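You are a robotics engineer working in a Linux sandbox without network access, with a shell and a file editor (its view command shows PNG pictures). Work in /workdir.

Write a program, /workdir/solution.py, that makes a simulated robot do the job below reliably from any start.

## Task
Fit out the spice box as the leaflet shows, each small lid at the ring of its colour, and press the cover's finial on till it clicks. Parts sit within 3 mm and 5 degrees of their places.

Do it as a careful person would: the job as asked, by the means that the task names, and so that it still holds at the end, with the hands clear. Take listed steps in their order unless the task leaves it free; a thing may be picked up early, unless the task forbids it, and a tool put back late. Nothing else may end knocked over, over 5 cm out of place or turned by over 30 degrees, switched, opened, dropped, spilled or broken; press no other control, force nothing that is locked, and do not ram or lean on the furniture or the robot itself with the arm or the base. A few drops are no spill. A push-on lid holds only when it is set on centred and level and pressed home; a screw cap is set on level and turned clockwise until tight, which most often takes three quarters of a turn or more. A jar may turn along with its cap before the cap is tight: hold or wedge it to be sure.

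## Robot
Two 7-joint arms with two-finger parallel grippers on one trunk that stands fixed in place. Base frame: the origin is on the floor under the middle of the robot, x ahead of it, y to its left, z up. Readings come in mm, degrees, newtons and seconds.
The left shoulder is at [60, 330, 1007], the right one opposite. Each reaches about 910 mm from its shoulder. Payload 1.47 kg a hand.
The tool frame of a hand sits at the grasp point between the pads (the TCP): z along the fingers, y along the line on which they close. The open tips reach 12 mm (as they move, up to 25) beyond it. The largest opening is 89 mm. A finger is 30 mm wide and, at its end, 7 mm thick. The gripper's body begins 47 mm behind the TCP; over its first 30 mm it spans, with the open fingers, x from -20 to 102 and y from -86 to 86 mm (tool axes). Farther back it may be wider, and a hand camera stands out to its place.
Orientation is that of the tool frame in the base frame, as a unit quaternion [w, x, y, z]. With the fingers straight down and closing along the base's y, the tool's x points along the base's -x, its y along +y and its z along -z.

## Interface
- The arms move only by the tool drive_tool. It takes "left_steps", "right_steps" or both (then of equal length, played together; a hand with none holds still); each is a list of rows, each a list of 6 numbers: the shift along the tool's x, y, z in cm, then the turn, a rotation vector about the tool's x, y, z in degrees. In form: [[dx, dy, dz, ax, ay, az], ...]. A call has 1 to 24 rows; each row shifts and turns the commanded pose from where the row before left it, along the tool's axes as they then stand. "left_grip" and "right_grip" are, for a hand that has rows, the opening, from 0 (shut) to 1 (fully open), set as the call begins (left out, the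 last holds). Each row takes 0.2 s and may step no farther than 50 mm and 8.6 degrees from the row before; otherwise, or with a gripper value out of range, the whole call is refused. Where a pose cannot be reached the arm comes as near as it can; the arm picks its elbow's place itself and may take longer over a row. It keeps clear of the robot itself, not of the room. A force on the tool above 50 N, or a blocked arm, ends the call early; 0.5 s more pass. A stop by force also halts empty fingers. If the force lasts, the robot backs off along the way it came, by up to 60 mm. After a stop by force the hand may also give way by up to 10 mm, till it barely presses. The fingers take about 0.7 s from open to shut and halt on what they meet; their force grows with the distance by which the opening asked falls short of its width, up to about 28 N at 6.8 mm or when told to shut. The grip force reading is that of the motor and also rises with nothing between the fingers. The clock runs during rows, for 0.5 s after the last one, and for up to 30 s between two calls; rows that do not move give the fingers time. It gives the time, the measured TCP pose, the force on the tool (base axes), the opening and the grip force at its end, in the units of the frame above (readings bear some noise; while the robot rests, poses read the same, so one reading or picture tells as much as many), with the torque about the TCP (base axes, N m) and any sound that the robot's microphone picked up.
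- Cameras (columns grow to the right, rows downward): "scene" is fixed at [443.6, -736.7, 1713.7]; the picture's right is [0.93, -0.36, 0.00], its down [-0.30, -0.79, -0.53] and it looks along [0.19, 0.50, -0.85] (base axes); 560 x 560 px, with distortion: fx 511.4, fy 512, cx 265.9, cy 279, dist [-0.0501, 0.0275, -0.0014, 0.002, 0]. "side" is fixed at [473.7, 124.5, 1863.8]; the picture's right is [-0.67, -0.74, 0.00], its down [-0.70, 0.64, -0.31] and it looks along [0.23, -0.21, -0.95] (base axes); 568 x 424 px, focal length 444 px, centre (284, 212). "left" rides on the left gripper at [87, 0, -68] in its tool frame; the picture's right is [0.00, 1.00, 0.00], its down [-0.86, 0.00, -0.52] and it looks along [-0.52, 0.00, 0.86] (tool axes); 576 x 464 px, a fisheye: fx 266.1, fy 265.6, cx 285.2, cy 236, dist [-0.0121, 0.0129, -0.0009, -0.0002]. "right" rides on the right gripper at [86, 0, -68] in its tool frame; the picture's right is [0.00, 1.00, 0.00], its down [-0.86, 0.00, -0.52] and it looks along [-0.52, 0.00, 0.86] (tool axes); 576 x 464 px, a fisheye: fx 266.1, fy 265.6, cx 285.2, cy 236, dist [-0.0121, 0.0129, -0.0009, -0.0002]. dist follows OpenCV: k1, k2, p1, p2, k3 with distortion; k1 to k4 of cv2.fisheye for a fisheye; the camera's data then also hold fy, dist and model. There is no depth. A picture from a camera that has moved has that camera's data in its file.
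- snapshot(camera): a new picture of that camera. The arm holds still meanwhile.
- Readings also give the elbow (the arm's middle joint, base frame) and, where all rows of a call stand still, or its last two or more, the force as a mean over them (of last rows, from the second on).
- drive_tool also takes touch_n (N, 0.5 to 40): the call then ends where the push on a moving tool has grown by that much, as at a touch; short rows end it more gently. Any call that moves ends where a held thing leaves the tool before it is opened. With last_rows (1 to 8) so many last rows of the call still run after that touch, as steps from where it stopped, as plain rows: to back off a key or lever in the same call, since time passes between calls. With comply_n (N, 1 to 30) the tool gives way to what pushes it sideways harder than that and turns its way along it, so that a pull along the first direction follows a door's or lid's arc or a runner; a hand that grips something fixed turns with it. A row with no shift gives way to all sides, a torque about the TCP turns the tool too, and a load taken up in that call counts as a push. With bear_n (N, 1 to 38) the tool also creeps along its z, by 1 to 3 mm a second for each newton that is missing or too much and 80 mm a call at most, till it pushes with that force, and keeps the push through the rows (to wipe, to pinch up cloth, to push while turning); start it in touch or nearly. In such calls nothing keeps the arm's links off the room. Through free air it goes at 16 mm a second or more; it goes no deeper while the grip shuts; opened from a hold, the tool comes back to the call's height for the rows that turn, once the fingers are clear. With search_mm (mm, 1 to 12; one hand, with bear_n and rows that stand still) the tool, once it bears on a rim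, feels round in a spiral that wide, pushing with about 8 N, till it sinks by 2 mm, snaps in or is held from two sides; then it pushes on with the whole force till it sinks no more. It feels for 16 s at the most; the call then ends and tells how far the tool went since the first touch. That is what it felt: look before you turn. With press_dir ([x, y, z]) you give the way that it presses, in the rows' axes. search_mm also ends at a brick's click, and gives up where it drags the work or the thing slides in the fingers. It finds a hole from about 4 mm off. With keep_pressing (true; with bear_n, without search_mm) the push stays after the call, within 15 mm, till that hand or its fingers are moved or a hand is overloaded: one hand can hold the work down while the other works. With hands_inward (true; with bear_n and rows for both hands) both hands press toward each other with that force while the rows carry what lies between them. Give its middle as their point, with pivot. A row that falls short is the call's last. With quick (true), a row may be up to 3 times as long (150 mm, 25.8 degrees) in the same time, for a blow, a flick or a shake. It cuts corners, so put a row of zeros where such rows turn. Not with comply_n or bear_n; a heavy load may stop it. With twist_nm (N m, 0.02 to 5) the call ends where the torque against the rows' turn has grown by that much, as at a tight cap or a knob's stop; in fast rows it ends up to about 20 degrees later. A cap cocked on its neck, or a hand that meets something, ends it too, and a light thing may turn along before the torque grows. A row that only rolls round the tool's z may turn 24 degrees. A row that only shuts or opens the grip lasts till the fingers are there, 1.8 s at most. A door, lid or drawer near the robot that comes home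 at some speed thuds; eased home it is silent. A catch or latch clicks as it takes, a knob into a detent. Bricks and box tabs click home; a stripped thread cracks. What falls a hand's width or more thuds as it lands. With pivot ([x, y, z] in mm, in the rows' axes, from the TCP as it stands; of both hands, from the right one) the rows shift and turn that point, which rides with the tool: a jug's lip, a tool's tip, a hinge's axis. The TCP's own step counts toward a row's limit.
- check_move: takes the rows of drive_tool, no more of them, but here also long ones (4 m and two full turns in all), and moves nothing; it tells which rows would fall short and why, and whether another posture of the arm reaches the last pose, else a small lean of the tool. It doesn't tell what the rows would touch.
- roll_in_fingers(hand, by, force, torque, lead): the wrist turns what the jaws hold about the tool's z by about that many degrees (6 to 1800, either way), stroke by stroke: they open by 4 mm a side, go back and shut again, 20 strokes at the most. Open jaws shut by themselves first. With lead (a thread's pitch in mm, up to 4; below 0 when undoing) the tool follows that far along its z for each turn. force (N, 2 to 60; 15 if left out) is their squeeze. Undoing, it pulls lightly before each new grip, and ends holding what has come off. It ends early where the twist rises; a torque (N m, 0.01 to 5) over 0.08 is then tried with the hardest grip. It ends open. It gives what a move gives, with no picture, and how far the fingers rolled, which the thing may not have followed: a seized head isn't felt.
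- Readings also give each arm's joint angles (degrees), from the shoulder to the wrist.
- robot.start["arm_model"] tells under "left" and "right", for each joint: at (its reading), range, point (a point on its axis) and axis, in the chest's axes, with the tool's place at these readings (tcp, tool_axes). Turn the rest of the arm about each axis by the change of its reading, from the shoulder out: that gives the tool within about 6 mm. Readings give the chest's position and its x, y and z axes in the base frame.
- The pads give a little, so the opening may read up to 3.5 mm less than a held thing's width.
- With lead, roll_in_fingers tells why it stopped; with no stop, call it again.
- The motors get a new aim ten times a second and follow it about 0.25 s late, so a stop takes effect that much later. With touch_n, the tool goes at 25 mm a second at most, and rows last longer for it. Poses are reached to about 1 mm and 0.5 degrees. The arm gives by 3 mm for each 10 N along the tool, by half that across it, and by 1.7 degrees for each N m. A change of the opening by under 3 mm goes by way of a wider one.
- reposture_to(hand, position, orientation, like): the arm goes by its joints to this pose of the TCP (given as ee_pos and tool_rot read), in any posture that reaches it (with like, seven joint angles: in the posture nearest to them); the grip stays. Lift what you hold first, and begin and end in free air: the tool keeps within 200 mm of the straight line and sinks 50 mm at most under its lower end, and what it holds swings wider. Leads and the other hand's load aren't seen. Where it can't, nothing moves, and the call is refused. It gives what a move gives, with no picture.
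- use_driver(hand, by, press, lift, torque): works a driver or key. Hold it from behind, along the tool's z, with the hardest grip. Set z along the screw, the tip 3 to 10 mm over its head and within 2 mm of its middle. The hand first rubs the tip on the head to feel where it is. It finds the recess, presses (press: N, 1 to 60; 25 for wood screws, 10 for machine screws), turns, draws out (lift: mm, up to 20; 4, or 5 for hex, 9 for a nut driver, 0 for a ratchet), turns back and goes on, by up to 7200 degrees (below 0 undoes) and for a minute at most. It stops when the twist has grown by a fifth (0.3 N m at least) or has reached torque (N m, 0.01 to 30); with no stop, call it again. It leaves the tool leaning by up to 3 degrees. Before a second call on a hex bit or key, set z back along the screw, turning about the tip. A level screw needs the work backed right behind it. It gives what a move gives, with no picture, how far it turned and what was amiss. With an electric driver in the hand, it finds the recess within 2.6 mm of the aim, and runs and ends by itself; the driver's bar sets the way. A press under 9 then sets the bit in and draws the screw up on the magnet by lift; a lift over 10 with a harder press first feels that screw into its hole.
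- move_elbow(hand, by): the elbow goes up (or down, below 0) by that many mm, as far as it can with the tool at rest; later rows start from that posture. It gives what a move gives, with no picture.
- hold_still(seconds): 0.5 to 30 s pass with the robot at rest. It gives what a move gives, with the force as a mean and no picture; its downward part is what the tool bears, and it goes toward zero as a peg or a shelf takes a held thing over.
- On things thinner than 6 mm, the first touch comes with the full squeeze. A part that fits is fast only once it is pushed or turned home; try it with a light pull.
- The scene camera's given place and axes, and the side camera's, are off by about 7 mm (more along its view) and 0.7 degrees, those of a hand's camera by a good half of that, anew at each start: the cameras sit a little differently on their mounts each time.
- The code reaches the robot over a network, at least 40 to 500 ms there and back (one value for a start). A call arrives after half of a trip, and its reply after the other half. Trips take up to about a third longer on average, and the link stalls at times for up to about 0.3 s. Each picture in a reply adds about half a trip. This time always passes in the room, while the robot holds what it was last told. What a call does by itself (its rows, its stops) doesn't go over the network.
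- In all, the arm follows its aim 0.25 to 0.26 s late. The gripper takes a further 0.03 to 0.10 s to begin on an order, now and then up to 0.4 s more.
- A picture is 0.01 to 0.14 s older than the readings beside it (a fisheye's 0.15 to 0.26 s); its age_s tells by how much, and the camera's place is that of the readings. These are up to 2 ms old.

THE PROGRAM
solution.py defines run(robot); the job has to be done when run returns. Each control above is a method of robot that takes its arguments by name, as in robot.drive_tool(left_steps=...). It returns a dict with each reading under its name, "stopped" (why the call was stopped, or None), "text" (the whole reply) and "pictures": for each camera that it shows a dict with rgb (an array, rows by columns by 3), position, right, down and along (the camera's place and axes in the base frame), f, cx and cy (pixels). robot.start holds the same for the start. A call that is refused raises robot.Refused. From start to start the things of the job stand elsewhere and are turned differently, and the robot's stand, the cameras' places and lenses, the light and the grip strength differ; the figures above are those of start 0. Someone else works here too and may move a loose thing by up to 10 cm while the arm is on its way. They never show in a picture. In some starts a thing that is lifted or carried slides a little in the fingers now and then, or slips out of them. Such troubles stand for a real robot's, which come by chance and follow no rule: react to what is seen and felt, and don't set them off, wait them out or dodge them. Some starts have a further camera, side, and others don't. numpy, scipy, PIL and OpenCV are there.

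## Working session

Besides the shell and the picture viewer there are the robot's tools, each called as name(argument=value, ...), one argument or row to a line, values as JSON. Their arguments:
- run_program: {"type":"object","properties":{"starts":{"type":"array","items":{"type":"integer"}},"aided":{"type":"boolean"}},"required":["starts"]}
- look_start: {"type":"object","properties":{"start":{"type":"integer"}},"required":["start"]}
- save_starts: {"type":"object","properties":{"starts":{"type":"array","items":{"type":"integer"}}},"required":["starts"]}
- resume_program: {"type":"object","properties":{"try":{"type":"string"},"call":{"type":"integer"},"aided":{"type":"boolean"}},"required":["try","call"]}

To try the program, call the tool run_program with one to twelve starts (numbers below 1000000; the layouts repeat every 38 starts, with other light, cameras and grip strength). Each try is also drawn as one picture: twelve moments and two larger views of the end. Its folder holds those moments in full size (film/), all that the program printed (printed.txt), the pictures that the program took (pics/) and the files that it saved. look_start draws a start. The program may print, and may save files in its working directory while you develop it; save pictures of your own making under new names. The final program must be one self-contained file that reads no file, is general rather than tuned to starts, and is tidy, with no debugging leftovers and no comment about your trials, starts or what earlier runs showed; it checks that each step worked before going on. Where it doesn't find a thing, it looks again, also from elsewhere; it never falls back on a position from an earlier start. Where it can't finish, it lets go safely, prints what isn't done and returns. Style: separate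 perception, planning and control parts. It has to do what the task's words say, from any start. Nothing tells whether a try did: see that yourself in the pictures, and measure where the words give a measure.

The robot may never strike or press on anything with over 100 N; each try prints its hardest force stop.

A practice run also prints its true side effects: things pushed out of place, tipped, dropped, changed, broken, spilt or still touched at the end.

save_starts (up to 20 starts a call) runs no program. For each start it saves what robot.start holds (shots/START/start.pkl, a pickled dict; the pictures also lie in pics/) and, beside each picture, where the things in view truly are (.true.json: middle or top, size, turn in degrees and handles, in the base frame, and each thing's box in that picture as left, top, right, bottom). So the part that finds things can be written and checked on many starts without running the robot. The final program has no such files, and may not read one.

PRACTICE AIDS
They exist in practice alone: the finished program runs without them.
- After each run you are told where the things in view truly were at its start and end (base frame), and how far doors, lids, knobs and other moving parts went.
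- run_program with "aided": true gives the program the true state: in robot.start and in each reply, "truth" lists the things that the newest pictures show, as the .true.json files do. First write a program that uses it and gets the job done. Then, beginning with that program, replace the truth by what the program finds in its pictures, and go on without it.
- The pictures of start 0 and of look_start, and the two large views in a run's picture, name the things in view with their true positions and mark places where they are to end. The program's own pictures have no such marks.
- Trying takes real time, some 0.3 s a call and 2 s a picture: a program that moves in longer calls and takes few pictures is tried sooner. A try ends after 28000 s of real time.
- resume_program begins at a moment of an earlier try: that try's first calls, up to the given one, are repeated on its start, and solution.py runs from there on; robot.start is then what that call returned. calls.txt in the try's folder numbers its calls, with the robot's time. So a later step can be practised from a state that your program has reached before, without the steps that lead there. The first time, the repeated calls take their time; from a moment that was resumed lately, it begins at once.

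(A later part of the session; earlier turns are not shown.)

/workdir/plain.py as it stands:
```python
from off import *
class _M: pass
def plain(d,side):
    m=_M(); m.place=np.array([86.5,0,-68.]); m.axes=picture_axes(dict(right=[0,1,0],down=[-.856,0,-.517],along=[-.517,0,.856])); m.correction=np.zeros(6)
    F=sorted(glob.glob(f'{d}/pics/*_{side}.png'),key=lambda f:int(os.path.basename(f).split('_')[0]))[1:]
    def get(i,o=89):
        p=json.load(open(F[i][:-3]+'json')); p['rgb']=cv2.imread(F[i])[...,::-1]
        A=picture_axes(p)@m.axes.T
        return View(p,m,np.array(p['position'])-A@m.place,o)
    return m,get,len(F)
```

run_program(
  starts=[226,227,228,229,230,231,232,233,234,235,236,237],
)

```text
start 226: the program ran to its end; ended at 900 s after 550 calls; force stops 0; side effects: none; picture: runs/047_start226/film.png
truly, at the start (base frame, mm): spice box middle [770.0, -150.0, 755.0], turned -90.0 degrees; wooden liner middle [863.0, 154.0, 748.0], turned -65.0 degrees; spice cup middle [592.0, 262.0, 758.0], turned -89.0 degrees; white cup lid middle [658.0, -388.0, 753.0], turned -86.0 degrees; spice cup middle [593.0, 172.0, 758.0], turned -85.0 degrees; red cup lid middle [577.0, -464.0, 753.0], turned -105.0 degrees; spice cup middle [593.0, 80.0, 758.0], turned -89.0 degrees; orange cup lid middle [664.0, -590.0, 753.0], turned -81.0 degrees; spice cup middle [601.0, -76.0, 758.0], turned -91.0 degrees; yellow cup lid middle [578.0, -296.0, 753.0], turned -85.0 degrees; spice cup middle [671.0, 270.0, 758.0], turned -77.0 degrees; green cup lid middle [657.0, -507.0, 753.0], turned -83.0 degrees; spice cup middle [658.0, 146.0, 758.0], turned -93.0 degrees; blue cup lid middle [565.0, -582.0, 753.0], turned -98.0 degrees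; spice cup middle [596.0, 14.0, 758.0], turned -78.0 degrees; purple cup lid middle [591.0, -366.0, 753.0], turned -88.0 degrees
truly, at the end (base frame, mm): spice box middle [770.0, -150.0, 755.0], turned -90.0 degrees; wooden liner middle [769.0, -150.0, 752.0], turned -90.0 degrees; spice cup middle [701.0, -149.0, 762.0], turned -132.0 degrees; white cup lid middle [769.0, -149.0, 787.0], turned -67.0 degrees; spice cup middle [727.0, -96.0, 762.0], turned -107.0 degrees; red cup lid middle [831.0, -119.0, 787.0], turned -75.0 degrees; spice cup middle [785.0, -216.0, 762.0], turned -116.0 degrees; orange cup lid middle [785.0, -82.0, 787.0], turned -39.0 degrees; spice cup middle [831.0, -179.0, 762.0], turned -75.0 degrees; yellow cup lid middle [727.0, -96.0, 787.0], turned -70.0 degrees; spice cup middle [727.0, -203.0, 762.0], turned -111.0 degrees; green cup lid middle [702.0, -149.0, 787.0], turned -51.0 degrees; spice cup middle [769.0, -149.0, 762.0], turned -117.0 degrees; blue cup lid middle [728.0, -203.0, 787.0], turned -60.0 degrees; spice cup middle [784.0, -82.0, 762.0], turned -101.0 degrees; purple cup lid middle [785.0, -215.0, 787.0], turned -75.0 degrees

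start 227: the program ran to its end; ended at 1024 s after 611 calls; force stops 0; side effects: none; picture: runs/047_start227/film.png
truly, at the start (base frame, mm): spice box middle [782.0, -153.0, 755.0], turned -89.0 degrees; wooden liner middle [827.0, 144.0, 748.0], turned -66.0 degrees; spice cup middle [569.0, 241.0, 758.0], turned -88.0 degrees; white cup lid middle [684.0, -366.0, 753.0], turned -98.0 degrees; spice cup middle [576.0, 165.0, 758.0], turned -100.0 degrees; red cup lid middle [588.0, -459.0, 753.0], turned -74.0 degrees; spice cup middle [564.0, 81.0, 758.0], turned -85.0 degrees; orange cup lid middle [694.0, -541.0, 753.0], turned -102.0 degrees; spice cup middle [575.0, -82.0, 758.0], turned -54.0 degrees; yellow cup lid middle [568.0, -301.0, 753.0], turned -107.0 degrees; spice cup middle [653.0, 268.0, 758.0], turned -76.0 degrees; green cup lid middle [689.0, -470.0, 753.0], turned -98.0 degrees; spice cup middle [648.0, 162.0, 758.0], turned -86.0 degrees; blue cup lid middle [596.0, -577.0, 753.0], turned -110.0 degrees; spice cup middle [590.0, 7.0, 758.0], turned -70.0 degrees; purple cup lid middle [579.0, -375.0, 753.0], turned -83.0 degrees
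truly, at the end (base frame, mm): spice box middle [782.0, -153.0, 755.0], turned -89.0 degrees; wooden liner middle [782.0, -153.0, 752.0], turned -89.0 degrees; spice cup middle [714.0, -154.0, 762.0], turned -131.0 degrees; white cup lid middle [783.0, -152.0, 787.0], turned -82.0 degrees; spice cup middle [739.0, -100.0, 762.0], turned -126.0 degrees; red cup lid middle [843.0, -122.0, 787.0], turned -45.0 degrees; spice cup middle [798.0, -219.0, 762.0], turned -115.0 degrees; orange cup lid middle [797.0, -86.0, 787.0], turned -65.0 degrees; spice cup middle [844.0, -181.0, 762.0], turned -38.0 degrees; yellow cup lid middle [739.0, -100.0, 787.0], turned -92.0 degrees; spice cup middle [740.0, -206.0, 762.0], turned -112.0 degrees; green cup lid middle [714.0, -155.0, 787.0], turned -71.0 degrees; spice cup middle [782.0, -152.0, 762.0], turned -111.0 degrees; blue cup lid middle [741.0, -206.0, 787.0], turned -75.0 degrees; spice cup middle [797.0, -86.0, 762.0], turned -93.0 degrees; purple cup lid middle [799.0, -219.0, 787.0], turned -69.0 degrees
Trying again: the cup is not where it was.

start 228: the program ran to its end; ended at 1160 s after 796 calls; force stops 0; side effects: none; picture: runs/047_start228/film.png
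truly, at the start (base frame, mm): spice box middle [770.0, -150.0, 755.0], turned -90.0 degrees; wooden liner middle [873.0, 129.0, 748.0], turned -64.0 degrees; spice cup middle [584.0, 243.0, 758.0], turned -67.0 degrees; white cup lid middle [655.0, -383.0, 753.0], turned -85.0 degrees; spice cup middle [570.0, 164.0, 758.0], turned -79.0 degrees; red cup lid middle [578.0, -459.0, 753.0], turned -105.0 degrees; spice cup middle [569.0, 88.0, 758.0], turned -95.0 degrees; orange cup lid middle [660.0, -570.0, 753.0], turned -93.0 degrees; spice cup middle [588.0, 17.0, 758.0], turned -87.0 degrees; yellow cup lid middle [568.0, -285.0, 753.0], turned -93.0 degrees; spice cup middle [661.0, 248.0, 758.0], turned -91.0 degrees; green cup lid middle [657.0, -479.0, 753.0], turned -80.0 degrees; spice cup middle [684.0, 172.0, 758.0], turned -112.0 degrees; blue cup lid middle [578.0, -566.0, 753.0], turned -62.0 degrees; spice cup middle [699.0, 72.0, 758.0], turned -74.0 degrees; purple cup lid middle [568.0, -373.0, 753.0], turned -93.0 degrees
truly, at the end (base frame, mm): spice box middle [770.0, -151.0, 755.0], turned -90.0 degrees; wooden liner middle [770.0, -150.0, 752.0], turned -90.0 degrees; spice cup middle [702.0, -150.0, 762.0], turned -115.0 degrees; white cup lid middle [769.0, -150.0, 787.0], turned -66.0 degrees; spice cup middle [727.0, -96.0, 762.0], turned -103.0 degrees; red cup lid middle [831.0, -119.0, 787.0], turned -81.0 degrees; spice cup middle [785.0, -216.0, 762.0], turned -124.0 degrees; orange cup lid middle [785.0, -82.0, 787.0], turned -53.0 degrees; spice cup middle [785.0, -83.0, 762.0], turned -113.0 degrees; yellow cup lid middle [726.0, -96.0, 787.0], turned -78.0 degrees; spice cup middle [728.0, -203.0, 762.0], turned -115.0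 degrees; green cup lid middle [701.0, -149.0, 787.0], turned -44.0 degrees; spice cup middle [770.0, -150.0, 762.0], turned -135.0 degrees; blue cup lid middle [727.0, -202.0, 787.0], turned -24.0 degrees; spice cup middle [831.0, -180.0, 762.0], turned -63.0 degrees; purple cup lid middle [786.0, -216.0, 787.0], turned -79.0 degrees
Trying again: a part has slipped out of the fingers.
Trying again: a part has slipped out of the fingers.
Trying again: a part has slipped out of the fingers.
Trying again: a part has slipped out of the fingers.

start 229: the program ran to its end; ended at 1052 s after 594 calls; force stops 0; side effects: none; picture: runs/047_start229/film.png
truly, at the start (base frame, mm): spice box middle [770.0, -150.0, 755.0], turned -90.0 degrees; wooden liner middle [845.0, 168.0, 748.0], turned -77.0 degrees; spice cup middle [600.0, 281.0, 758.0], turned -93.0 degrees; white cup lid middle [658.0, -382.0, 753.0], turned -87.0 degrees; spice cup middle [590.0, 199.0, 758.0], turned -107.0 degrees; red cup lid middle [577.0, -466.0, 753.0], turned -78.0 degrees; spice cup middle [595.0, 91.0, 758.0], turned -78.0 degrees; orange cup lid middle [702.0, -580.0, 753.0], turned -74.0 degrees; spice cup middle [587.0, -54.0, 758.0], turned -115.0 degrees; yellow cup lid middle [571.0, -325.0, 753.0], turned -87.0 degrees; spice cup middle [688.0, 294.0, 758.0], turned -89.0 degrees; green cup lid middle [650.0, -469.0, 753.0], turned -91.0 degrees; spice cup middle [683.0, 182.0, 758.0], turned -100.0 degrees; blue cup lid middle [626.0, -572.0, 753.0], turned -91.0 degrees; spice cup middle [670.0, 80.0, 758.0], turned -94.0 degrees; purple cup lid middle [589.0, -395.0, 753.0], turned -88.0 degrees
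truly, at the end (base frame, mm): spice box middle [812.0, -145.0, 755.0], turned -89.0 degrees; wooden liner middle [813.0, -145.0, 752.0], turned -89.0 degrees; spice cup middle [746.0, -146.0, 762.0], turned -137.0 degrees; white cup lid middle [813.0, -145.0, 787.0], turned -68.0 degrees; spice cup middle [770.0, -92.0, 762.0], turned -133.0 degrees; red cup lid middle [874.0, -114.0, 787.0], turned -49.0 degrees; spice cup middle [829.0, -211.0, 762.0], turned -109.0 degrees; orange cup lid middle [826.0, -78.0, 787.0], turned -35.0 degrees; spice cup middle [875.0, -174.0, 762.0], turned -133.0 degrees; yellow cup lid middle [770.0, -92.0, 787.0], turned -69.0 degrees; spice cup middle [771.0, -199.0, 762.0], turned -126.0 degrees; green cup lid middle [746.0, -146.0, 787.0], turned -63.0 degrees; spice cup middle [812.0, -145.0, 762.0], turned -128.0 degrees; blue cup lid middle [771.0, -198.0, 787.0], turned -58.0 degrees; spice cup middle [826.0, -79.0, 762.0], turned -120.0 degrees; purple cup lid middle [829.0, -211.0, 787.0], turned -73.0 degrees

start 230: the program ran to its end; ended at 905 s after 567 calls; force stops 0; side effects: none; picture: runs/047_start230/film.png
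truly, at the start (base frame, mm): spice box middle [777.0, -150.0, 755.0], turned -91.0 degrees; wooden liner middle [805.0, 124.0, 748.0], turned -65.0 degrees; spice cup middle [640.0, 306.0, 758.0], turned -103.0 degrees; white cup lid middle [653.0, -375.0, 753.0], turned -101.0 degrees; spice cup middle [568.0, 172.0, 758.0], turned -98.0 degrees; red cup lid middle [585.0, -459.0, 753.0], turned -89.0 degrees; spice cup middle [586.0, 85.0, 758.0], turned -69.0 degrees; orange cup lid middle [728.0, -582.0, 753.0], turned -66.0 degrees; spice cup middle [582.0, -17.0, 758.0], turned -105.0 degrees; yellow cup lid middle [562.0, -320.0, 753.0], turned -85.0 degrees; spice cup middle [729.0, 291.0, 758.0], turned -62.0 degrees; green cup lid middle [674.0, -448.0, 753.0], turned -98.0 degrees; spice cup middle [652.0, 193.0, 758.0], turned -100.0 degrees; blue cup lid middle [640.0, -548.0, 753.0], turned -58.0 degrees; spice cup middle [662.0, 78.0, 758.0], turned -90.0 degrees; purple cup lid middle [577.0, -385.0, 753.0], turned -89.0 degrees
truly, at the end (base frame, mm): spice box middle [777.0, -150.0, 755.0], turned -91.0 degrees; wooden liner middle [776.0, -150.0, 752.0], turned -91.0 degrees; spice cup middle [708.0, -149.0, 762.0], turned -143.0 degrees; white cup lid middle [777.0, -150.0, 787.0], turned -82.0 degrees; spice cup middle [735.0, -96.0, 762.0], turned -126.0 degrees; red cup lid middle [838.0, -121.0, 787.0], turned -61.0 degrees; spice cup middle [791.0, -216.0, 762.0], turned -95.0 degrees; orange cup lid middle [793.0, -84.0, 787.0], turned -27.0 degrees; spice cup middle [838.0, -181.0, 762.0], turned -95.0 degrees; yellow cup lid middle [735.0, -96.0, 787.0], turned -67.0 degrees; spice cup middle [733.0, -203.0, 762.0], turned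 -97.0 degrees; green cup lid middle [708.0, -148.0, 787.0], turned -72.0 degrees; spice cup middle [776.0, -150.0, 762.0], turned -128.0 degrees; blue cup lid middle [734.0, -203.0, 787.0], turned -26.0 degrees; spice cup middle [793.0, -84.0, 762.0], turned -115.0 degrees; purple cup lid middle [792.0, -216.0, 787.0], turned -74.0 degrees

start 231: the program ran to its end; ended at 857 s after 575 calls; force stops 0; side effects: none; picture: runs/047_start231/film.png
truly, at the start (base frame, mm): spice box middle [770.0, -150.0, 755.0], turned -90.0 degrees; wooden liner middle [832.0, 108.0, 748.0], turned -73.0 degrees; spice cup middle [661.0, 304.0, 758.0], turned -98.0 degrees; white cup lid middle [682.0, -364.0, 753.0], turned -84.0 degrees; spice cup middle [570.0, 192.0, 758.0], turned -89.0 degrees; red cup lid middle [579.0, -463.0, 753.0], turned -103.0 degrees; spice cup middle [565.0, 81.0, 758.0], turned -100.0 degrees; orange cup lid middle [664.0, -585.0, 753.0], turned -117.0 degrees; spice cup middle [578.0, -33.0, 758.0], turned -109.0 degrees; yellow cup lid middle [575.0, -320.0, 753.0], turned -69.0 degrees; spice cup middle [584.0, 262.0, 758.0], turned -94.0 degrees; green cup lid middle [661.0, -482.0, 753.0], turned -83.0 degrees; spice cup middle [657.0, 194.0, 758.0], turned -101.0 degrees; blue cup lid middle [575.0, -583.0, 753.0], turned -74.0 degrees; spice cup middle [637.0, 69.0, 758.0], turned -107.0 degrees; purple cup lid middle [586.0, -390.0, 753.0], turned -90.0 degrees
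truly, at the end (base frame, mm): spice box middle [770.0, -150.0, 755.0], turned -90.0 degrees; wooden liner middle [769.0, -150.0, 752.0], turned -90.0 degrees; spice cup middle [701.0, -150.0, 762.0], turned -140.0 degrees; white cup lid middle [771.0, -151.0, 787.0], turned -67.0 degrees; spice cup middle [726.0, -97.0, 762.0], turned -115.0 degrees; red cup lid middle [831.0, -121.0, 787.0], turned -73.0 degrees; spice cup middle [785.0, -216.0, 762.0], turned -131.0 degrees; orange cup lid middle [784.0, -83.0, 787.0], turned -75.0 degrees; spice cup middle [831.0, -179.0, 762.0], turned -99.0 degrees; yellow cup lid middle [727.0, -97.0, 787.0], turned -51.0 degrees; spice cup middle [727.0, -203.0, 762.0], turned -134.0 degrees; green cup lid middle [702.0, -150.0, 787.0], turned -53.0 degrees; spice cup middle [770.0, -150.0, 762.0], turned -130.0 degrees; blue cup lid middle [727.0, -202.0, 787.0], turned -37.0 degrees; spice cup middle [784.0, -83.0, 762.0], turned -135.0 degrees; purple cup lid middle [786.0, -216.0, 787.0], turned -75.0 degrees

start 232: the program ran to its end; ended at 821 s after 538 calls; force stops 0; side effects: none; picture: runs/047_start232/film.png
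truly, at the start (base frame, mm): spice box middle [792.0, -149.0, 755.0], turned -92.0 degrees; wooden liner middle [887.0, 147.0, 748.0], turned -38.0 degrees; spice cup middle [664.0, 313.0, 758.0], turned -68.0 degrees; white cup lid middle [660.0, -382.0, 753.0], turned -89.0 degrees; spice cup middle [578.0, 196.0, 758.0], turned -89.0 degrees; red cup lid middle [564.0, -455.0, 753.0], turned -84.0 degrees; spice cup middle [585.0, 128.0, 758.0], turned -78.0 degrees; orange cup lid middle [666.0, -541.0, 753.0], turned -86.0 degrees; spice cup middle [588.0, -93.0, 758.0], turned -62.0 degrees; yellow cup lid middle [581.0, -314.0, 753.0], turned -99.0 degrees; spice cup middle [657.0, 228.0, 758.0], turned -100.0 degrees; green cup lid middle [646.0, -456.0, 753.0], turned -85.0 degrees; spice cup middle [664.0, 163.0, 758.0], turned -91.0 degrees; blue cup lid middle [593.0, -545.0, 753.0], turned -112.0 degrees; spice cup middle [567.0, 35.0, 758.0], turned -106.0 degrees; purple cup lid middle [592.0, -383.0, 753.0], turned -90.0 degrees
truly, at the end (base frame, mm): spice box middle [792.0, -149.0, 755.0], turned -92.0 degrees; wooden liner middle [792.0, -149.0, 752.0], turned -92.0 degrees; spice cup middle [724.0, -146.0, 762.0], turned -103.0 degrees; white cup lid middle [793.0, -149.0, 787.0], turned -69.0 degrees; spice cup middle [749.0, -201.0, 762.0], turned -124.0 degrees; red cup lid middle [855.0, -122.0, 787.0], turned -56.0 degrees; spice cup middle [805.0, -216.0, 762.0], turned -113.0 degrees; orange cup lid middle [811.0, -83.0, 787.0], turned -48.0 degrees; spice cup middle [855.0, -122.0, 762.0], turned -71.0 degrees; yellow cup lid middle [752.0, -95.0, 787.0], turned -82.0 degrees; spice cup middle [752.0, -95.0, 762.0], turned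 -127.0 degrees; green cup lid middle [723.0, -146.0, 787.0], turned -57.0 degrees; spice cup middle [793.0, -149.0, 762.0], turned -114.0 degrees; blue cup lid middle [749.0, -200.0, 787.0], turned -80.0 degrees; spice cup middle [810.0, -83.0, 762.0], turned -136.0 degrees; purple cup lid middle [805.0, -216.0, 787.0], turned -76.0 degrees

start 233: the program ran to its end; ended at 1047 s after 595 calls; force stops 0; side effects: none; picture: runs/047_start233/film.png
truly, at the start (base frame, mm): spice box middle [770.0, -153.0, 755.0], turned -91.0 degrees; wooden liner middle [805.0, 124.0, 748.0], turned -65.0 degrees; spice cup middle [567.0, 237.0, 758.0], turned -75.0 degrees; white cup lid middle [669.0, -369.0, 753.0], turned -99.0 degrees; spice cup middle [588.0, 162.0, 758.0], turned -104.0 degrees; red cup lid middle [583.0, -466.0, 753.0], turned -58.0 degrees; spice cup middle [585.0, 86.0, 758.0], turned -95.0 degrees; orange cup lid middle [710.0, -589.0, 753.0], turned -84.0 degrees; spice cup middle [588.0, 15.0, 758.0], turned -100.0 degrees; yellow cup lid middle [591.0, -252.0, 753.0], turned -56.0 degrees; spice cup middle [644.0, 246.0, 758.0], turned -70.0 degrees; green cup lid middle [666.0, -486.0, 753.0], turned -105.0 degrees; spice cup middle [662.0, 158.0, 758.0], turned -90.0 degrees; blue cup lid middle [637.0, -569.0, 753.0], turned -77.0 degrees; spice cup middle [657.0, 73.0, 758.0], turned -86.0 degrees; purple cup lid middle [577.0, -353.0, 753.0], turned -70.0 degrees
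truly, at the end (base frame, mm): spice box middle [770.0, -153.0, 755.0], turned -91.0 degrees; wooden liner middle [770.0, -152.0, 752.0], turned -91.0 degrees; spice cup middle [702.0, -151.0, 762.0], turned -119.0 degrees; white cup lid middle [771.0, -152.0, 787.0], turned -82.0 degrees; spice cup middle [729.0, -98.0, 762.0], turned -128.0 degrees; red cup lid middle [833.0, -123.0, 787.0], turned -28.0 degrees; spice cup middle [784.0, -218.0, 762.0], turned -120.0 degrees; orange cup lid middle [787.0, -86.0, 787.0], turned -43.0 degrees; spice cup middle [831.0, -183.0, 762.0], turned -92.0 degrees; yellow cup lid middle [730.0, -99.0, 787.0], turned -45.0 degrees; spice cup middle [727.0, -205.0, 762.0], turned -116.0 degrees; green cup lid middle [702.0, -152.0, 787.0], turned -75.0 degrees; spice cup middle [770.0, -152.0, 762.0], turned -114.0 degrees; blue cup lid middle [727.0, -204.0, 787.0], turned -44.0 degrees; spice cup middle [787.0, -86.0, 762.0], turned -113.0 degrees; purple cup lid middle [784.0, -218.0, 787.0], turned -58.0 degrees
Trying again: a part has slipped out of the fingers.

start 234: the program ran to its end; ended at 838 s after 567 calls; force stops 0; side effects: none; picture: runs/047_start234/film.png
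truly, at the start (base frame, mm): spice box middle [770.0, -150.0, 755.0], turned -90.0 degrees; wooden liner middle [815.0, 147.0, 748.0], turned -56.0 degrees; spice cup middle [563.0, 251.0, 758.0], turned -96.0 degrees; white cup lid middle [669.0, -392.0, 753.0], turned -86.0 degrees; spice cup middle [586.0, 172.0, 758.0], turned -86.0 degrees; red cup lid middle [575.0, -475.0, 753.0], turned -89.0 degrees; spice cup middle [597.0, 103.0, 758.0], turned -99.0 degrees; orange cup lid middle [659.0, -551.0, 753.0], turned -92.0 degrees; spice cup middle [605.0, -85.0, 758.0], turned -119.0 degrees; yellow cup lid middle [615.0, -229.0, 753.0], turned -94.0 degrees; spice cup middle [631.0, 254.0, 758.0], turned -104.0 degrees; green cup lid middle [646.0, -478.0, 753.0], turned -72.0 degrees; spice cup middle [662.0, 158.0, 758.0], turned -90.0 degrees; blue cup lid middle [714.0, -636.0, 753.0], turned -53.0 degrees; spice cup middle [589.0, 20.0, 758.0], turned -85.0 degrees; purple cup lid middle [580.0, -321.0, 753.0], turned -90.0 degrees
truly, at the end (base frame, mm): spice box middle [770.0, -150.0, 755.0], turned -90.0 degrees; wooden liner middle [769.0, -150.0, 752.0], turned -90.0 degrees; spice cup middle [702.0, -150.0, 762.0], turned -140.0 degrees; white cup lid middle [770.0, -150.0, 787.0], turned -66.0 degrees; spice cup middle [727.0, -97.0, 762.0], turned -108.0 degrees; red cup lid middle [832.0, -121.0, 787.0], turned -59.0 degrees; spice cup middle [784.0, -216.0, 762.0], turned -130.0 degrees; orange cup lid middle [785.0, -83.0, 787.0], turned -53.0 degrees; spice cup middle [831.0, -121.0, 762.0], turned -129.0 degrees; yellow cup lid middle [726.0, -97.0, 787.0], turned -84.0 degrees; spice cup middle [727.0, -203.0, 762.0], turned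 -137.0 degrees; green cup lid middle [702.0, -149.0, 787.0], turned -42.0 degrees; spice cup middle [770.0, -150.0, 762.0], turned -113.0 degrees; blue cup lid middle [727.0, -203.0, 787.0], turned -17.0 degrees; spice cup middle [785.0, -84.0, 762.0], turned -111.0 degrees; purple cup lid middle [784.0, -217.0, 787.0], turned -82.0 degrees

start 235: the program ran to its end; ended at 1197 s after 704 calls; force stops 0; side effects: none; picture: runs/047_start235/film.png
truly, at the start (base frame, mm): spice box middle [770.0, -150.0, 755.0], turned -90.0 degrees; wooden liner middle [805.0, 124.0, 748.0], turned -65.0 degrees; spice cup middle [588.0, 286.0, 758.0], turned -96.0 degrees; white cup lid middle [651.0, -391.0, 753.0], turned -95.0 degrees; spice cup middle [588.0, 180.0, 758.0], turned -105.0 degrees; red cup lid middle [587.0, -474.0, 753.0], turned -89.0 degrees; spice cup middle [599.0, 111.0, 758.0], turned -89.0 degrees; orange cup lid middle [673.0, -542.0, 753.0], turned -95.0 degrees; spice cup middle [591.0, -19.0, 758.0], turned -74.0 degrees; yellow cup lid middle [589.0, -314.0, 753.0], turned -76.0 degrees; spice cup middle [680.0, 293.0, 758.0], turned -106.0 degrees; green cup lid middle [666.0, -474.0, 753.0], turned -89.0 degrees; spice cup middle [662.0, 158.0, 758.0], turned -90.0 degrees; blue cup lid middle [583.0, -561.0, 753.0], turned -63.0 degrees; spice cup middle [662.0, 78.0, 758.0], turned -90.0 degrees; purple cup lid middle [581.0, -407.0, 753.0], turned -92.0 degrees
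truly, at the end (base frame, mm): spice box middle [770.0, -150.0, 755.0], turned -90.0 degrees; wooden liner middle [770.0, -150.0, 752.0], turned -90.0 degrees; spice cup middle [701.0, -150.0, 762.0], turned -139.0 degrees; white cup lid middle [771.0, -150.0, 787.0], turned -74.0 degrees; spice cup middle [728.0, -97.0, 762.0], turned -127.0 degrees; red cup lid middle [832.0, -121.0, 787.0], turned -41.0 degrees; spice cup middle [785.0, -217.0, 762.0], turned -116.0 degrees; orange cup lid middle [785.0, -84.0, 787.0], turned -58.0 degrees; spice cup middle [832.0, -180.0, 762.0], turned -61.0 degrees; yellow cup lid middle [729.0, -98.0, 787.0], turned -59.0 degrees; spice cup middle [727.0, -203.0, 762.0], turned -136.0 degrees; green cup lid middle [701.0, -150.0, 787.0], turned -60.0 degrees; spice cup middle [770.0, -150.0, 762.0], turned -114.0 degrees; blue cup lid middle [727.0, -203.0, 787.0], turned -28.0 degrees; spice cup middle [786.0, -84.0, 762.0], turned -106.0 degrees; purple cup lid middle [786.0, -217.0, 787.0], turned -74.0 degrees
Trying again: a part has slipped out of the fingers.
Trying again: a part has slipped out of the fingers.

start 236: the program ran to its end; ended at 854 s after 538 calls; force stops 0; side effects: none; picture: runs/047_start236/film.png
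truly, at the start (base frame, mm): spice box middle [770.0, -150.0, 755.0], turned -90.0 degrees; wooden liner middle [833.0, 139.0, 748.0], turned -71.0 degrees; spice cup middle [584.0, 278.0, 758.0], turned -101.0 degrees; white cup lid middle [669.0, -382.0, 753.0], turned -94.0 degrees; spice cup middle [573.0, 165.0, 758.0], turned -69.0 degrees; red cup lid middle [564.0, -463.0, 753.0], turned -89.0 degrees; spice cup middle [572.0, 92.0, 758.0], turned -96.0 degrees; orange cup lid middle [665.0, -562.0, 753.0], turned -59.0 degrees; spice cup middle [586.0, -17.0, 758.0], turned -124.0 degrees; yellow cup lid middle [574.0, -234.0, 753.0], turned -100.0 degrees; spice cup middle [663.0, 260.0, 758.0], turned -95.0 degrees; green cup lid middle [658.0, -457.0, 753.0], turned -102.0 degrees; spice cup middle [665.0, 174.0, 758.0], turned -80.0 degrees; blue cup lid middle [579.0, -599.0, 753.0], turned -86.0 degrees; spice cup middle [667.0, 90.0, 758.0], turned -85.0 degrees; purple cup lid middle [573.0, -357.0, 753.0], turned -101.0 degrees
truly, at the end (base frame, mm): spice box middle [770.0, -150.0, 755.0], turned -90.0 degrees; wooden liner middle [769.0, -149.0, 752.0], turned -90.0 degrees; spice cup middle [701.0, -149.0, 762.0], turned -144.0 degrees; white cup lid middle [770.0, -150.0, 787.0], turned -75.0 degrees; spice cup middle [727.0, -96.0, 762.0], turned -94.0 degrees; red cup lid middle [831.0, -119.0, 787.0], turned -60.0 degrees; spice cup middle [785.0, -216.0, 762.0], turned -126.0 degrees; orange cup lid middle [785.0, -83.0, 787.0], turned -19.0 degrees; spice cup middle [831.0, -179.0, 762.0], turned -114.0 degrees; yellow cup lid middle [727.0, -96.0, 787.0], turned -91.0 degrees; spice cup middle [726.0, -203.0, 762.0], turned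 -128.0 degrees; green cup lid middle [702.0, -149.0, 787.0], turned -75.0 degrees; spice cup middle [769.0, -150.0, 762.0], turned -106.0 degrees; blue cup lid middle [726.0, -203.0, 787.0], turned -47.0 degrees; spice cup middle [785.0, -83.0, 762.0], turned -112.0 degrees; purple cup lid middle [785.0, -215.0, 787.0], turned -89.0 degrees

start 237: the program ran to its end; ended at 1062 s after 632 calls; force stops 0; side effects: none; picture: runs/047_start237/film.png
truly, at the start (base frame, mm): spice box middle [777.0, -148.0, 755.0], turned -89.0 degrees; wooden liner middle [848.0, 121.0, 748.0], turned -60.0 degrees; spice cup middle [658.0, 326.0, 758.0], turned -82.0 degrees; white cup lid middle [662.0, -374.0, 753.0], turned -101.0 degrees; spice cup middle [564.0, 187.0, 758.0], turned -96.0 degrees; red cup lid middle [573.0, -479.0, 753.0], turned -93.0 degrees; spice cup middle [578.0, 115.0, 758.0], turned -113.0 degrees; orange cup lid middle [660.0, -556.0, 753.0], turned -88.0 degrees; spice cup middle [590.0, -12.0, 758.0], turned -103.0 degrees; yellow cup lid middle [593.0, -237.0, 753.0], turned -93.0 degrees; spice cup middle [655.0, 239.0, 758.0], turned -89.0 degrees; green cup lid middle [665.0, -456.0, 753.0], turned -77.0 degrees; spice cup middle [654.0, 160.0, 758.0], turned -80.0 degrees; blue cup lid middle [584.0, -556.0, 753.0], turned -94.0 degrees; spice cup middle [654.0, 64.0, 758.0], turned -84.0 degrees; purple cup lid middle [582.0, -366.0, 753.0], turned -99.0 degrees
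truly, at the end (base frame, mm): spice box middle [777.0, -149.0, 755.0], turned -89.0 degrees; wooden liner middle [776.0, -150.0, 752.0], turned -89.0 degrees; spice cup middle [708.0, -151.0, 762.0], turned -126.0 degrees; white cup lid middle [777.0, -149.0, 787.0], turned -83.0 degrees; spice cup middle [733.0, -97.0, 762.0], turned -125.0 degrees; red cup lid middle [839.0, -119.0, 787.0], turned -62.0 degrees; spice cup middle [793.0, -216.0, 762.0], turned -138.0 degrees; orange cup lid middle [792.0, -83.0, 787.0], turned -49.0 degrees; spice cup middle [838.0, -179.0, 762.0], turned -91.0 degrees; spice cup middle [734.0, -203.0, 762.0], turned -123.0 degrees; green cup lid middle [708.0, -151.0, 787.0], turned -49.0 degrees; spice cup middle [777.0, -150.0, 762.0], turned -107.0 degrees; blue cup lid middle [734.0, -203.0, 787.0], turned -60.0 degrees; spice cup middle [792.0, -83.0, 762.0], turned -111.0 degrees; purple cup lid middle [793.0, -215.0, 787.0], turned -87.0 degrees; spice cup middle [838.0, -119.0, 762.0], turned -104.0 degrees
Trying again: the cup is not where it was.
```

```bash
cd /workdir && python3 chk.py 047; python3 meas.py 047; cat chk.py; ls runs/047_start237 runs/047_start237/film
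```

```text
226 [-0.63 -0.29] [-0.74 -0.25] 0.8 -0.09 lids mean [-0.35  0.58] max 1.2
227 [ 0.05 -0.54] [ 0.16 -0.58] 0.8 0.04 lids mean [0.55 0.31] max 1.2
228 [1.45 0.16] [1.52 0.4 ] 0.77 0.02 lids mean [0.07 0.99] max 1.7
229 [ 1.14 -0.57] [ 1.24 -0.72] 0.78 0.82 lids mean [ 0.8  -0.04] max 2.1
230 [0.54 0.14] [0.16 0.08] 0.73 0.07 lids mean [-0.16  0.08] max 1.4
231 [-0.07 -0.5 ] [-0.34 -0.41] 0.8 -0.14 lids mean [-0.17  0.08] max 1.4
232 [-0.03 -0.04] [-0.04 -0.17] 0.84 -0.37 lids mean [0.43 0.39] max 1.5
233 [ 0.58 -0.52] [ 0.66 -0.3 ] 0.83 0.25 lids mean [0.1 0.4] max 1.5
234 [-0.35  0.  ] [-0.46  0.09] 0.77 -0.16 lids mean [0.06 0.14] max 1.1
235 [ 0.92 -0.82] [ 0.92 -1.08] 0.79 -0.18 lids mean [ 0.38 -0.13] max 1.9
236 [ 0.74 -0.39] [ 0.47 -0.38] 0.76 0.15 lids mean [-0.1   0.91] max 1.7
237 [ 1.01 -0.93] [ 0.83 -0.92] 0.74 -0.3 lids mean [-0.09 -0.55] max 1.5
per hole
[[-0.23 -0.34 -0.42 -0.77 -0.45 -0.24 -0.01 -0.1 ]
 [ 0.79  0.81  0.29  0.48  0.86  0.71  0.5   0.52]]
[[0.67 1.07 0.81 0.94 1.13 0.62 0.61 0.69]
 [0.68 0.57 0.46 0.56 0.63 0.62 0.63 0.29]]
import cv2,glob,os,sys,numpy as np
ims=[]
for d in sorted(glob.glob(f'/workdir/runs/{sys.argv[1]}_*')):
    F=sorted(glob.glob(d+'/pics/*_right.png'),key=lambda f:int(os.path.basename(f).split('_')[0]))
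    def colourful(f):
        h=cv2.cvtColor(cv2.imread(f)[90:330,160:410],cv2.COLOR_BGR2HSV)
        return ((h[...,0]>100)&(h[...,0]<150)&(h[...,1]>90)&(h[...,2]>40)).sum()>900
    f=next((f for f in F[::-1] if colourful(f)),F[-1])
    a=cv2.imread(f)[70:350,145:425].copy(); cv2.putText(a,d.split('start')[1],(2,20),0,0.7,(255,255,255),2)
    b=cv2.resize(cv2.imread(d+'/film.png')[670:800,725:830],(226,280),interpolation=cv2.INTER_CUBIC)
    ims.append(np.hstack([a,b]))
ims+=[ims[0]*0]*(-len(ims)%3)
cv2.imwrite('/workdir/v/c.png',np.vstack([np.hstack(ims[i:i+3]) for i in range(0,len(ims),3)]))
runs/047_start237:
calls.txt
film
film.png
pics
printed.txt
solution.py

runs/047_start237/film:
00_0s.png
01_39s.png
02_79s.png
03_114s.png
04_168s.png
05_245s.png
06_379s.png
07_521s.png
08_677s.png
09_792s.png
10_926s.png
11_1062s.png
```

View /workdir/v/c.png

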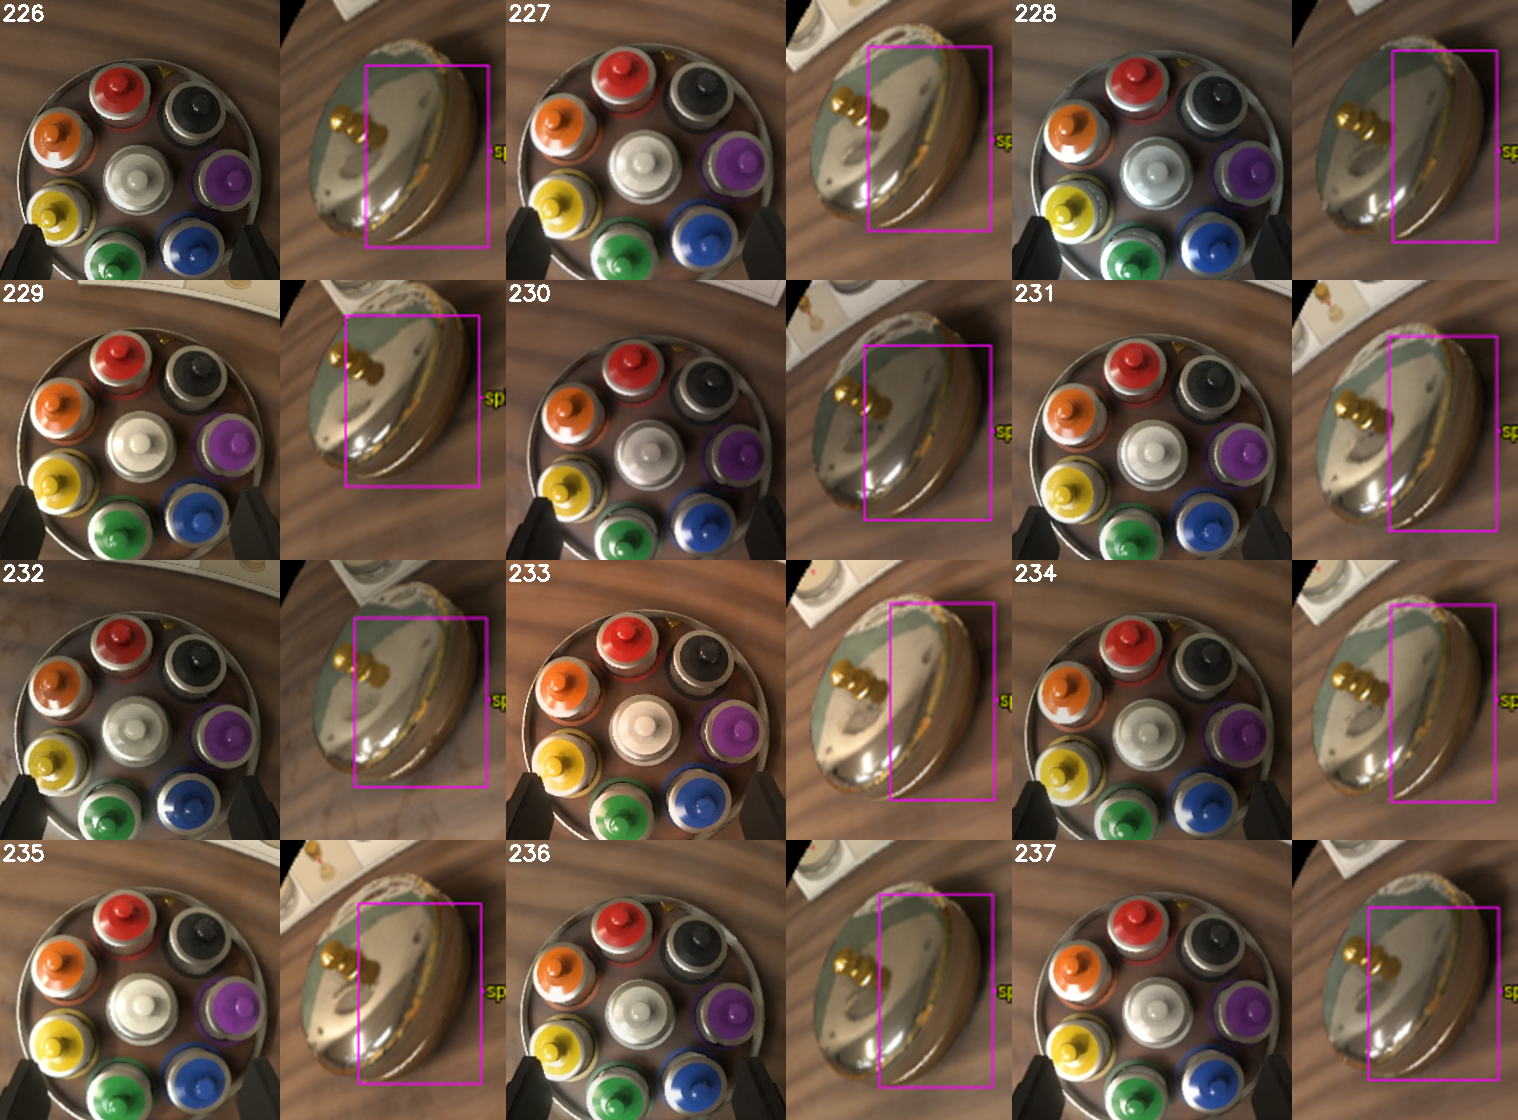

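View /workdir/runs/047_start237/film.png

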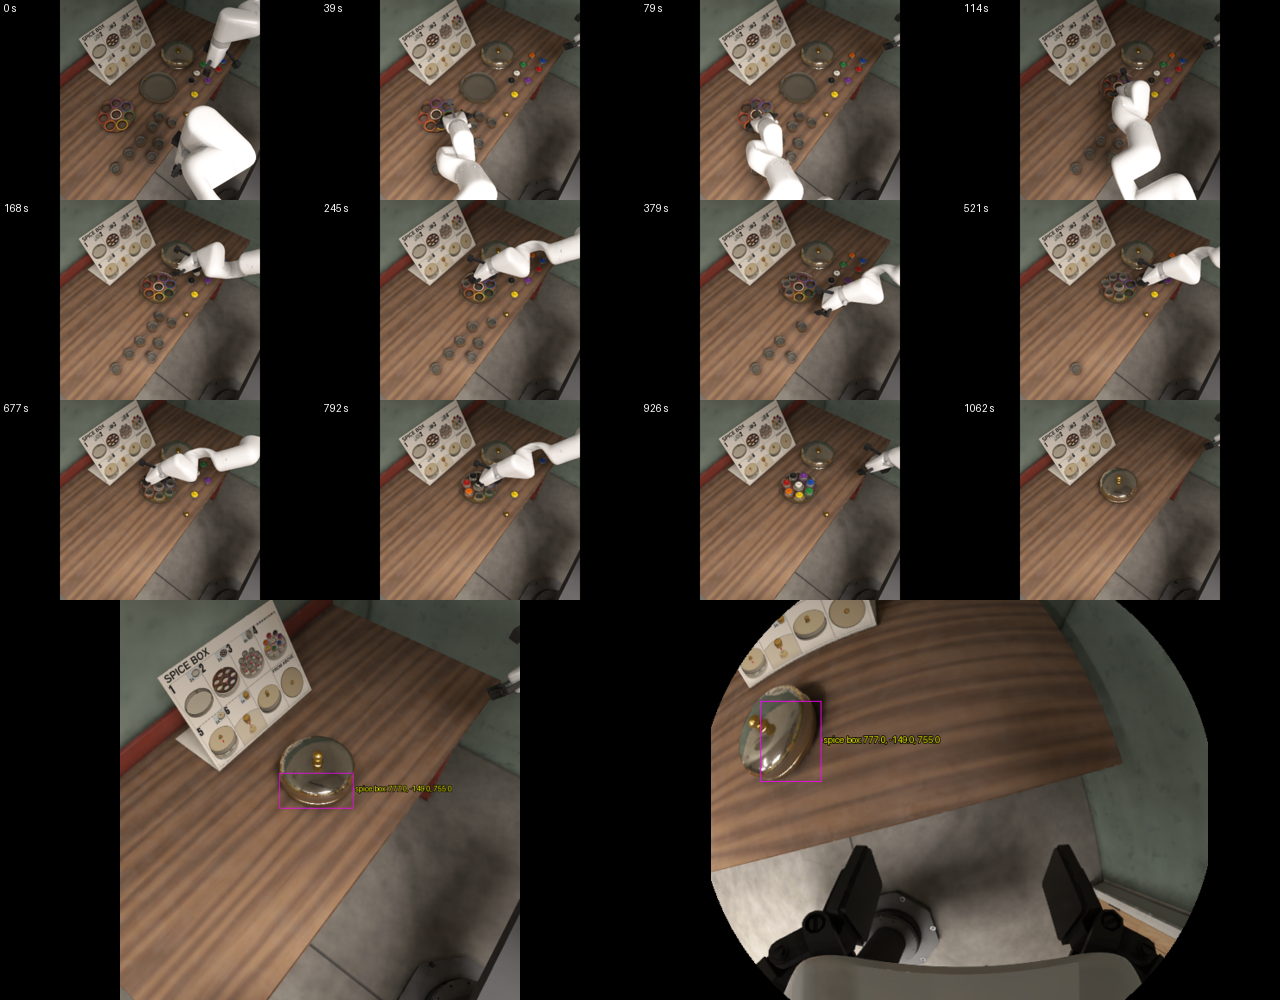

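```bash
cd /workdir && cmp solution.py runs/047_start237/solution.py && echo same; grep -nE "trace|dbg|truth|open\(|pickle|imread|imwrite|trial run|start [0-9]|TODO" solution.py; grep -n "print(" solution.py; cat runs/047_start*/printed.txt | sort | uniq -c
python3 - <<'E'
import ast,re,glob
s=open('solution.py').read(); t=ast.parse(s)
names=[n.name for n in ast.walk(t) if isinstance(n,(ast.FunctionDef,ast.ClassDef))]+[x.id for n in t.body if isinstance(n,ast.Assign) for g in n.targets for x in ast.walk(g) if isinstance(x,ast.Name)]
print('unused:',[n for n in set(names) if len(re.findall(r'\b'+n+r'\b',s))<2])
for d in sorted(glob.glob('runs/047*')):
    C=[l.split() for l in open(d+'/calls.txt') if l[0].isdigit()]
    print(d[-3:],'pull tests:',sum(b[3]=='hold_still' and c[3]!='snapshot' for b,c in zip(C,C[1:])),end='; ')
E
```

```text
same
1694:                print(f"Trying again: {trouble}.")
1952:        print(f"Not done: {', '.join(steps)}; {trouble}.")
      7 Trying again: a part has slipped out of the fingers.
      2 Trying again: the cup is not where it was.
unused: []
226 pull tests: 0; 227 pull tests: 0; 228 pull tests: 0; 229 pull tests: 0; 230 pull tests: 0; 231 pull tests: 0; 232 pull tests: 0; 233 pull tests: 0; 234 pull tests: 0; 235 pull tests: 0; 236 pull tests: 0; 237 pull tests: 0; 
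```

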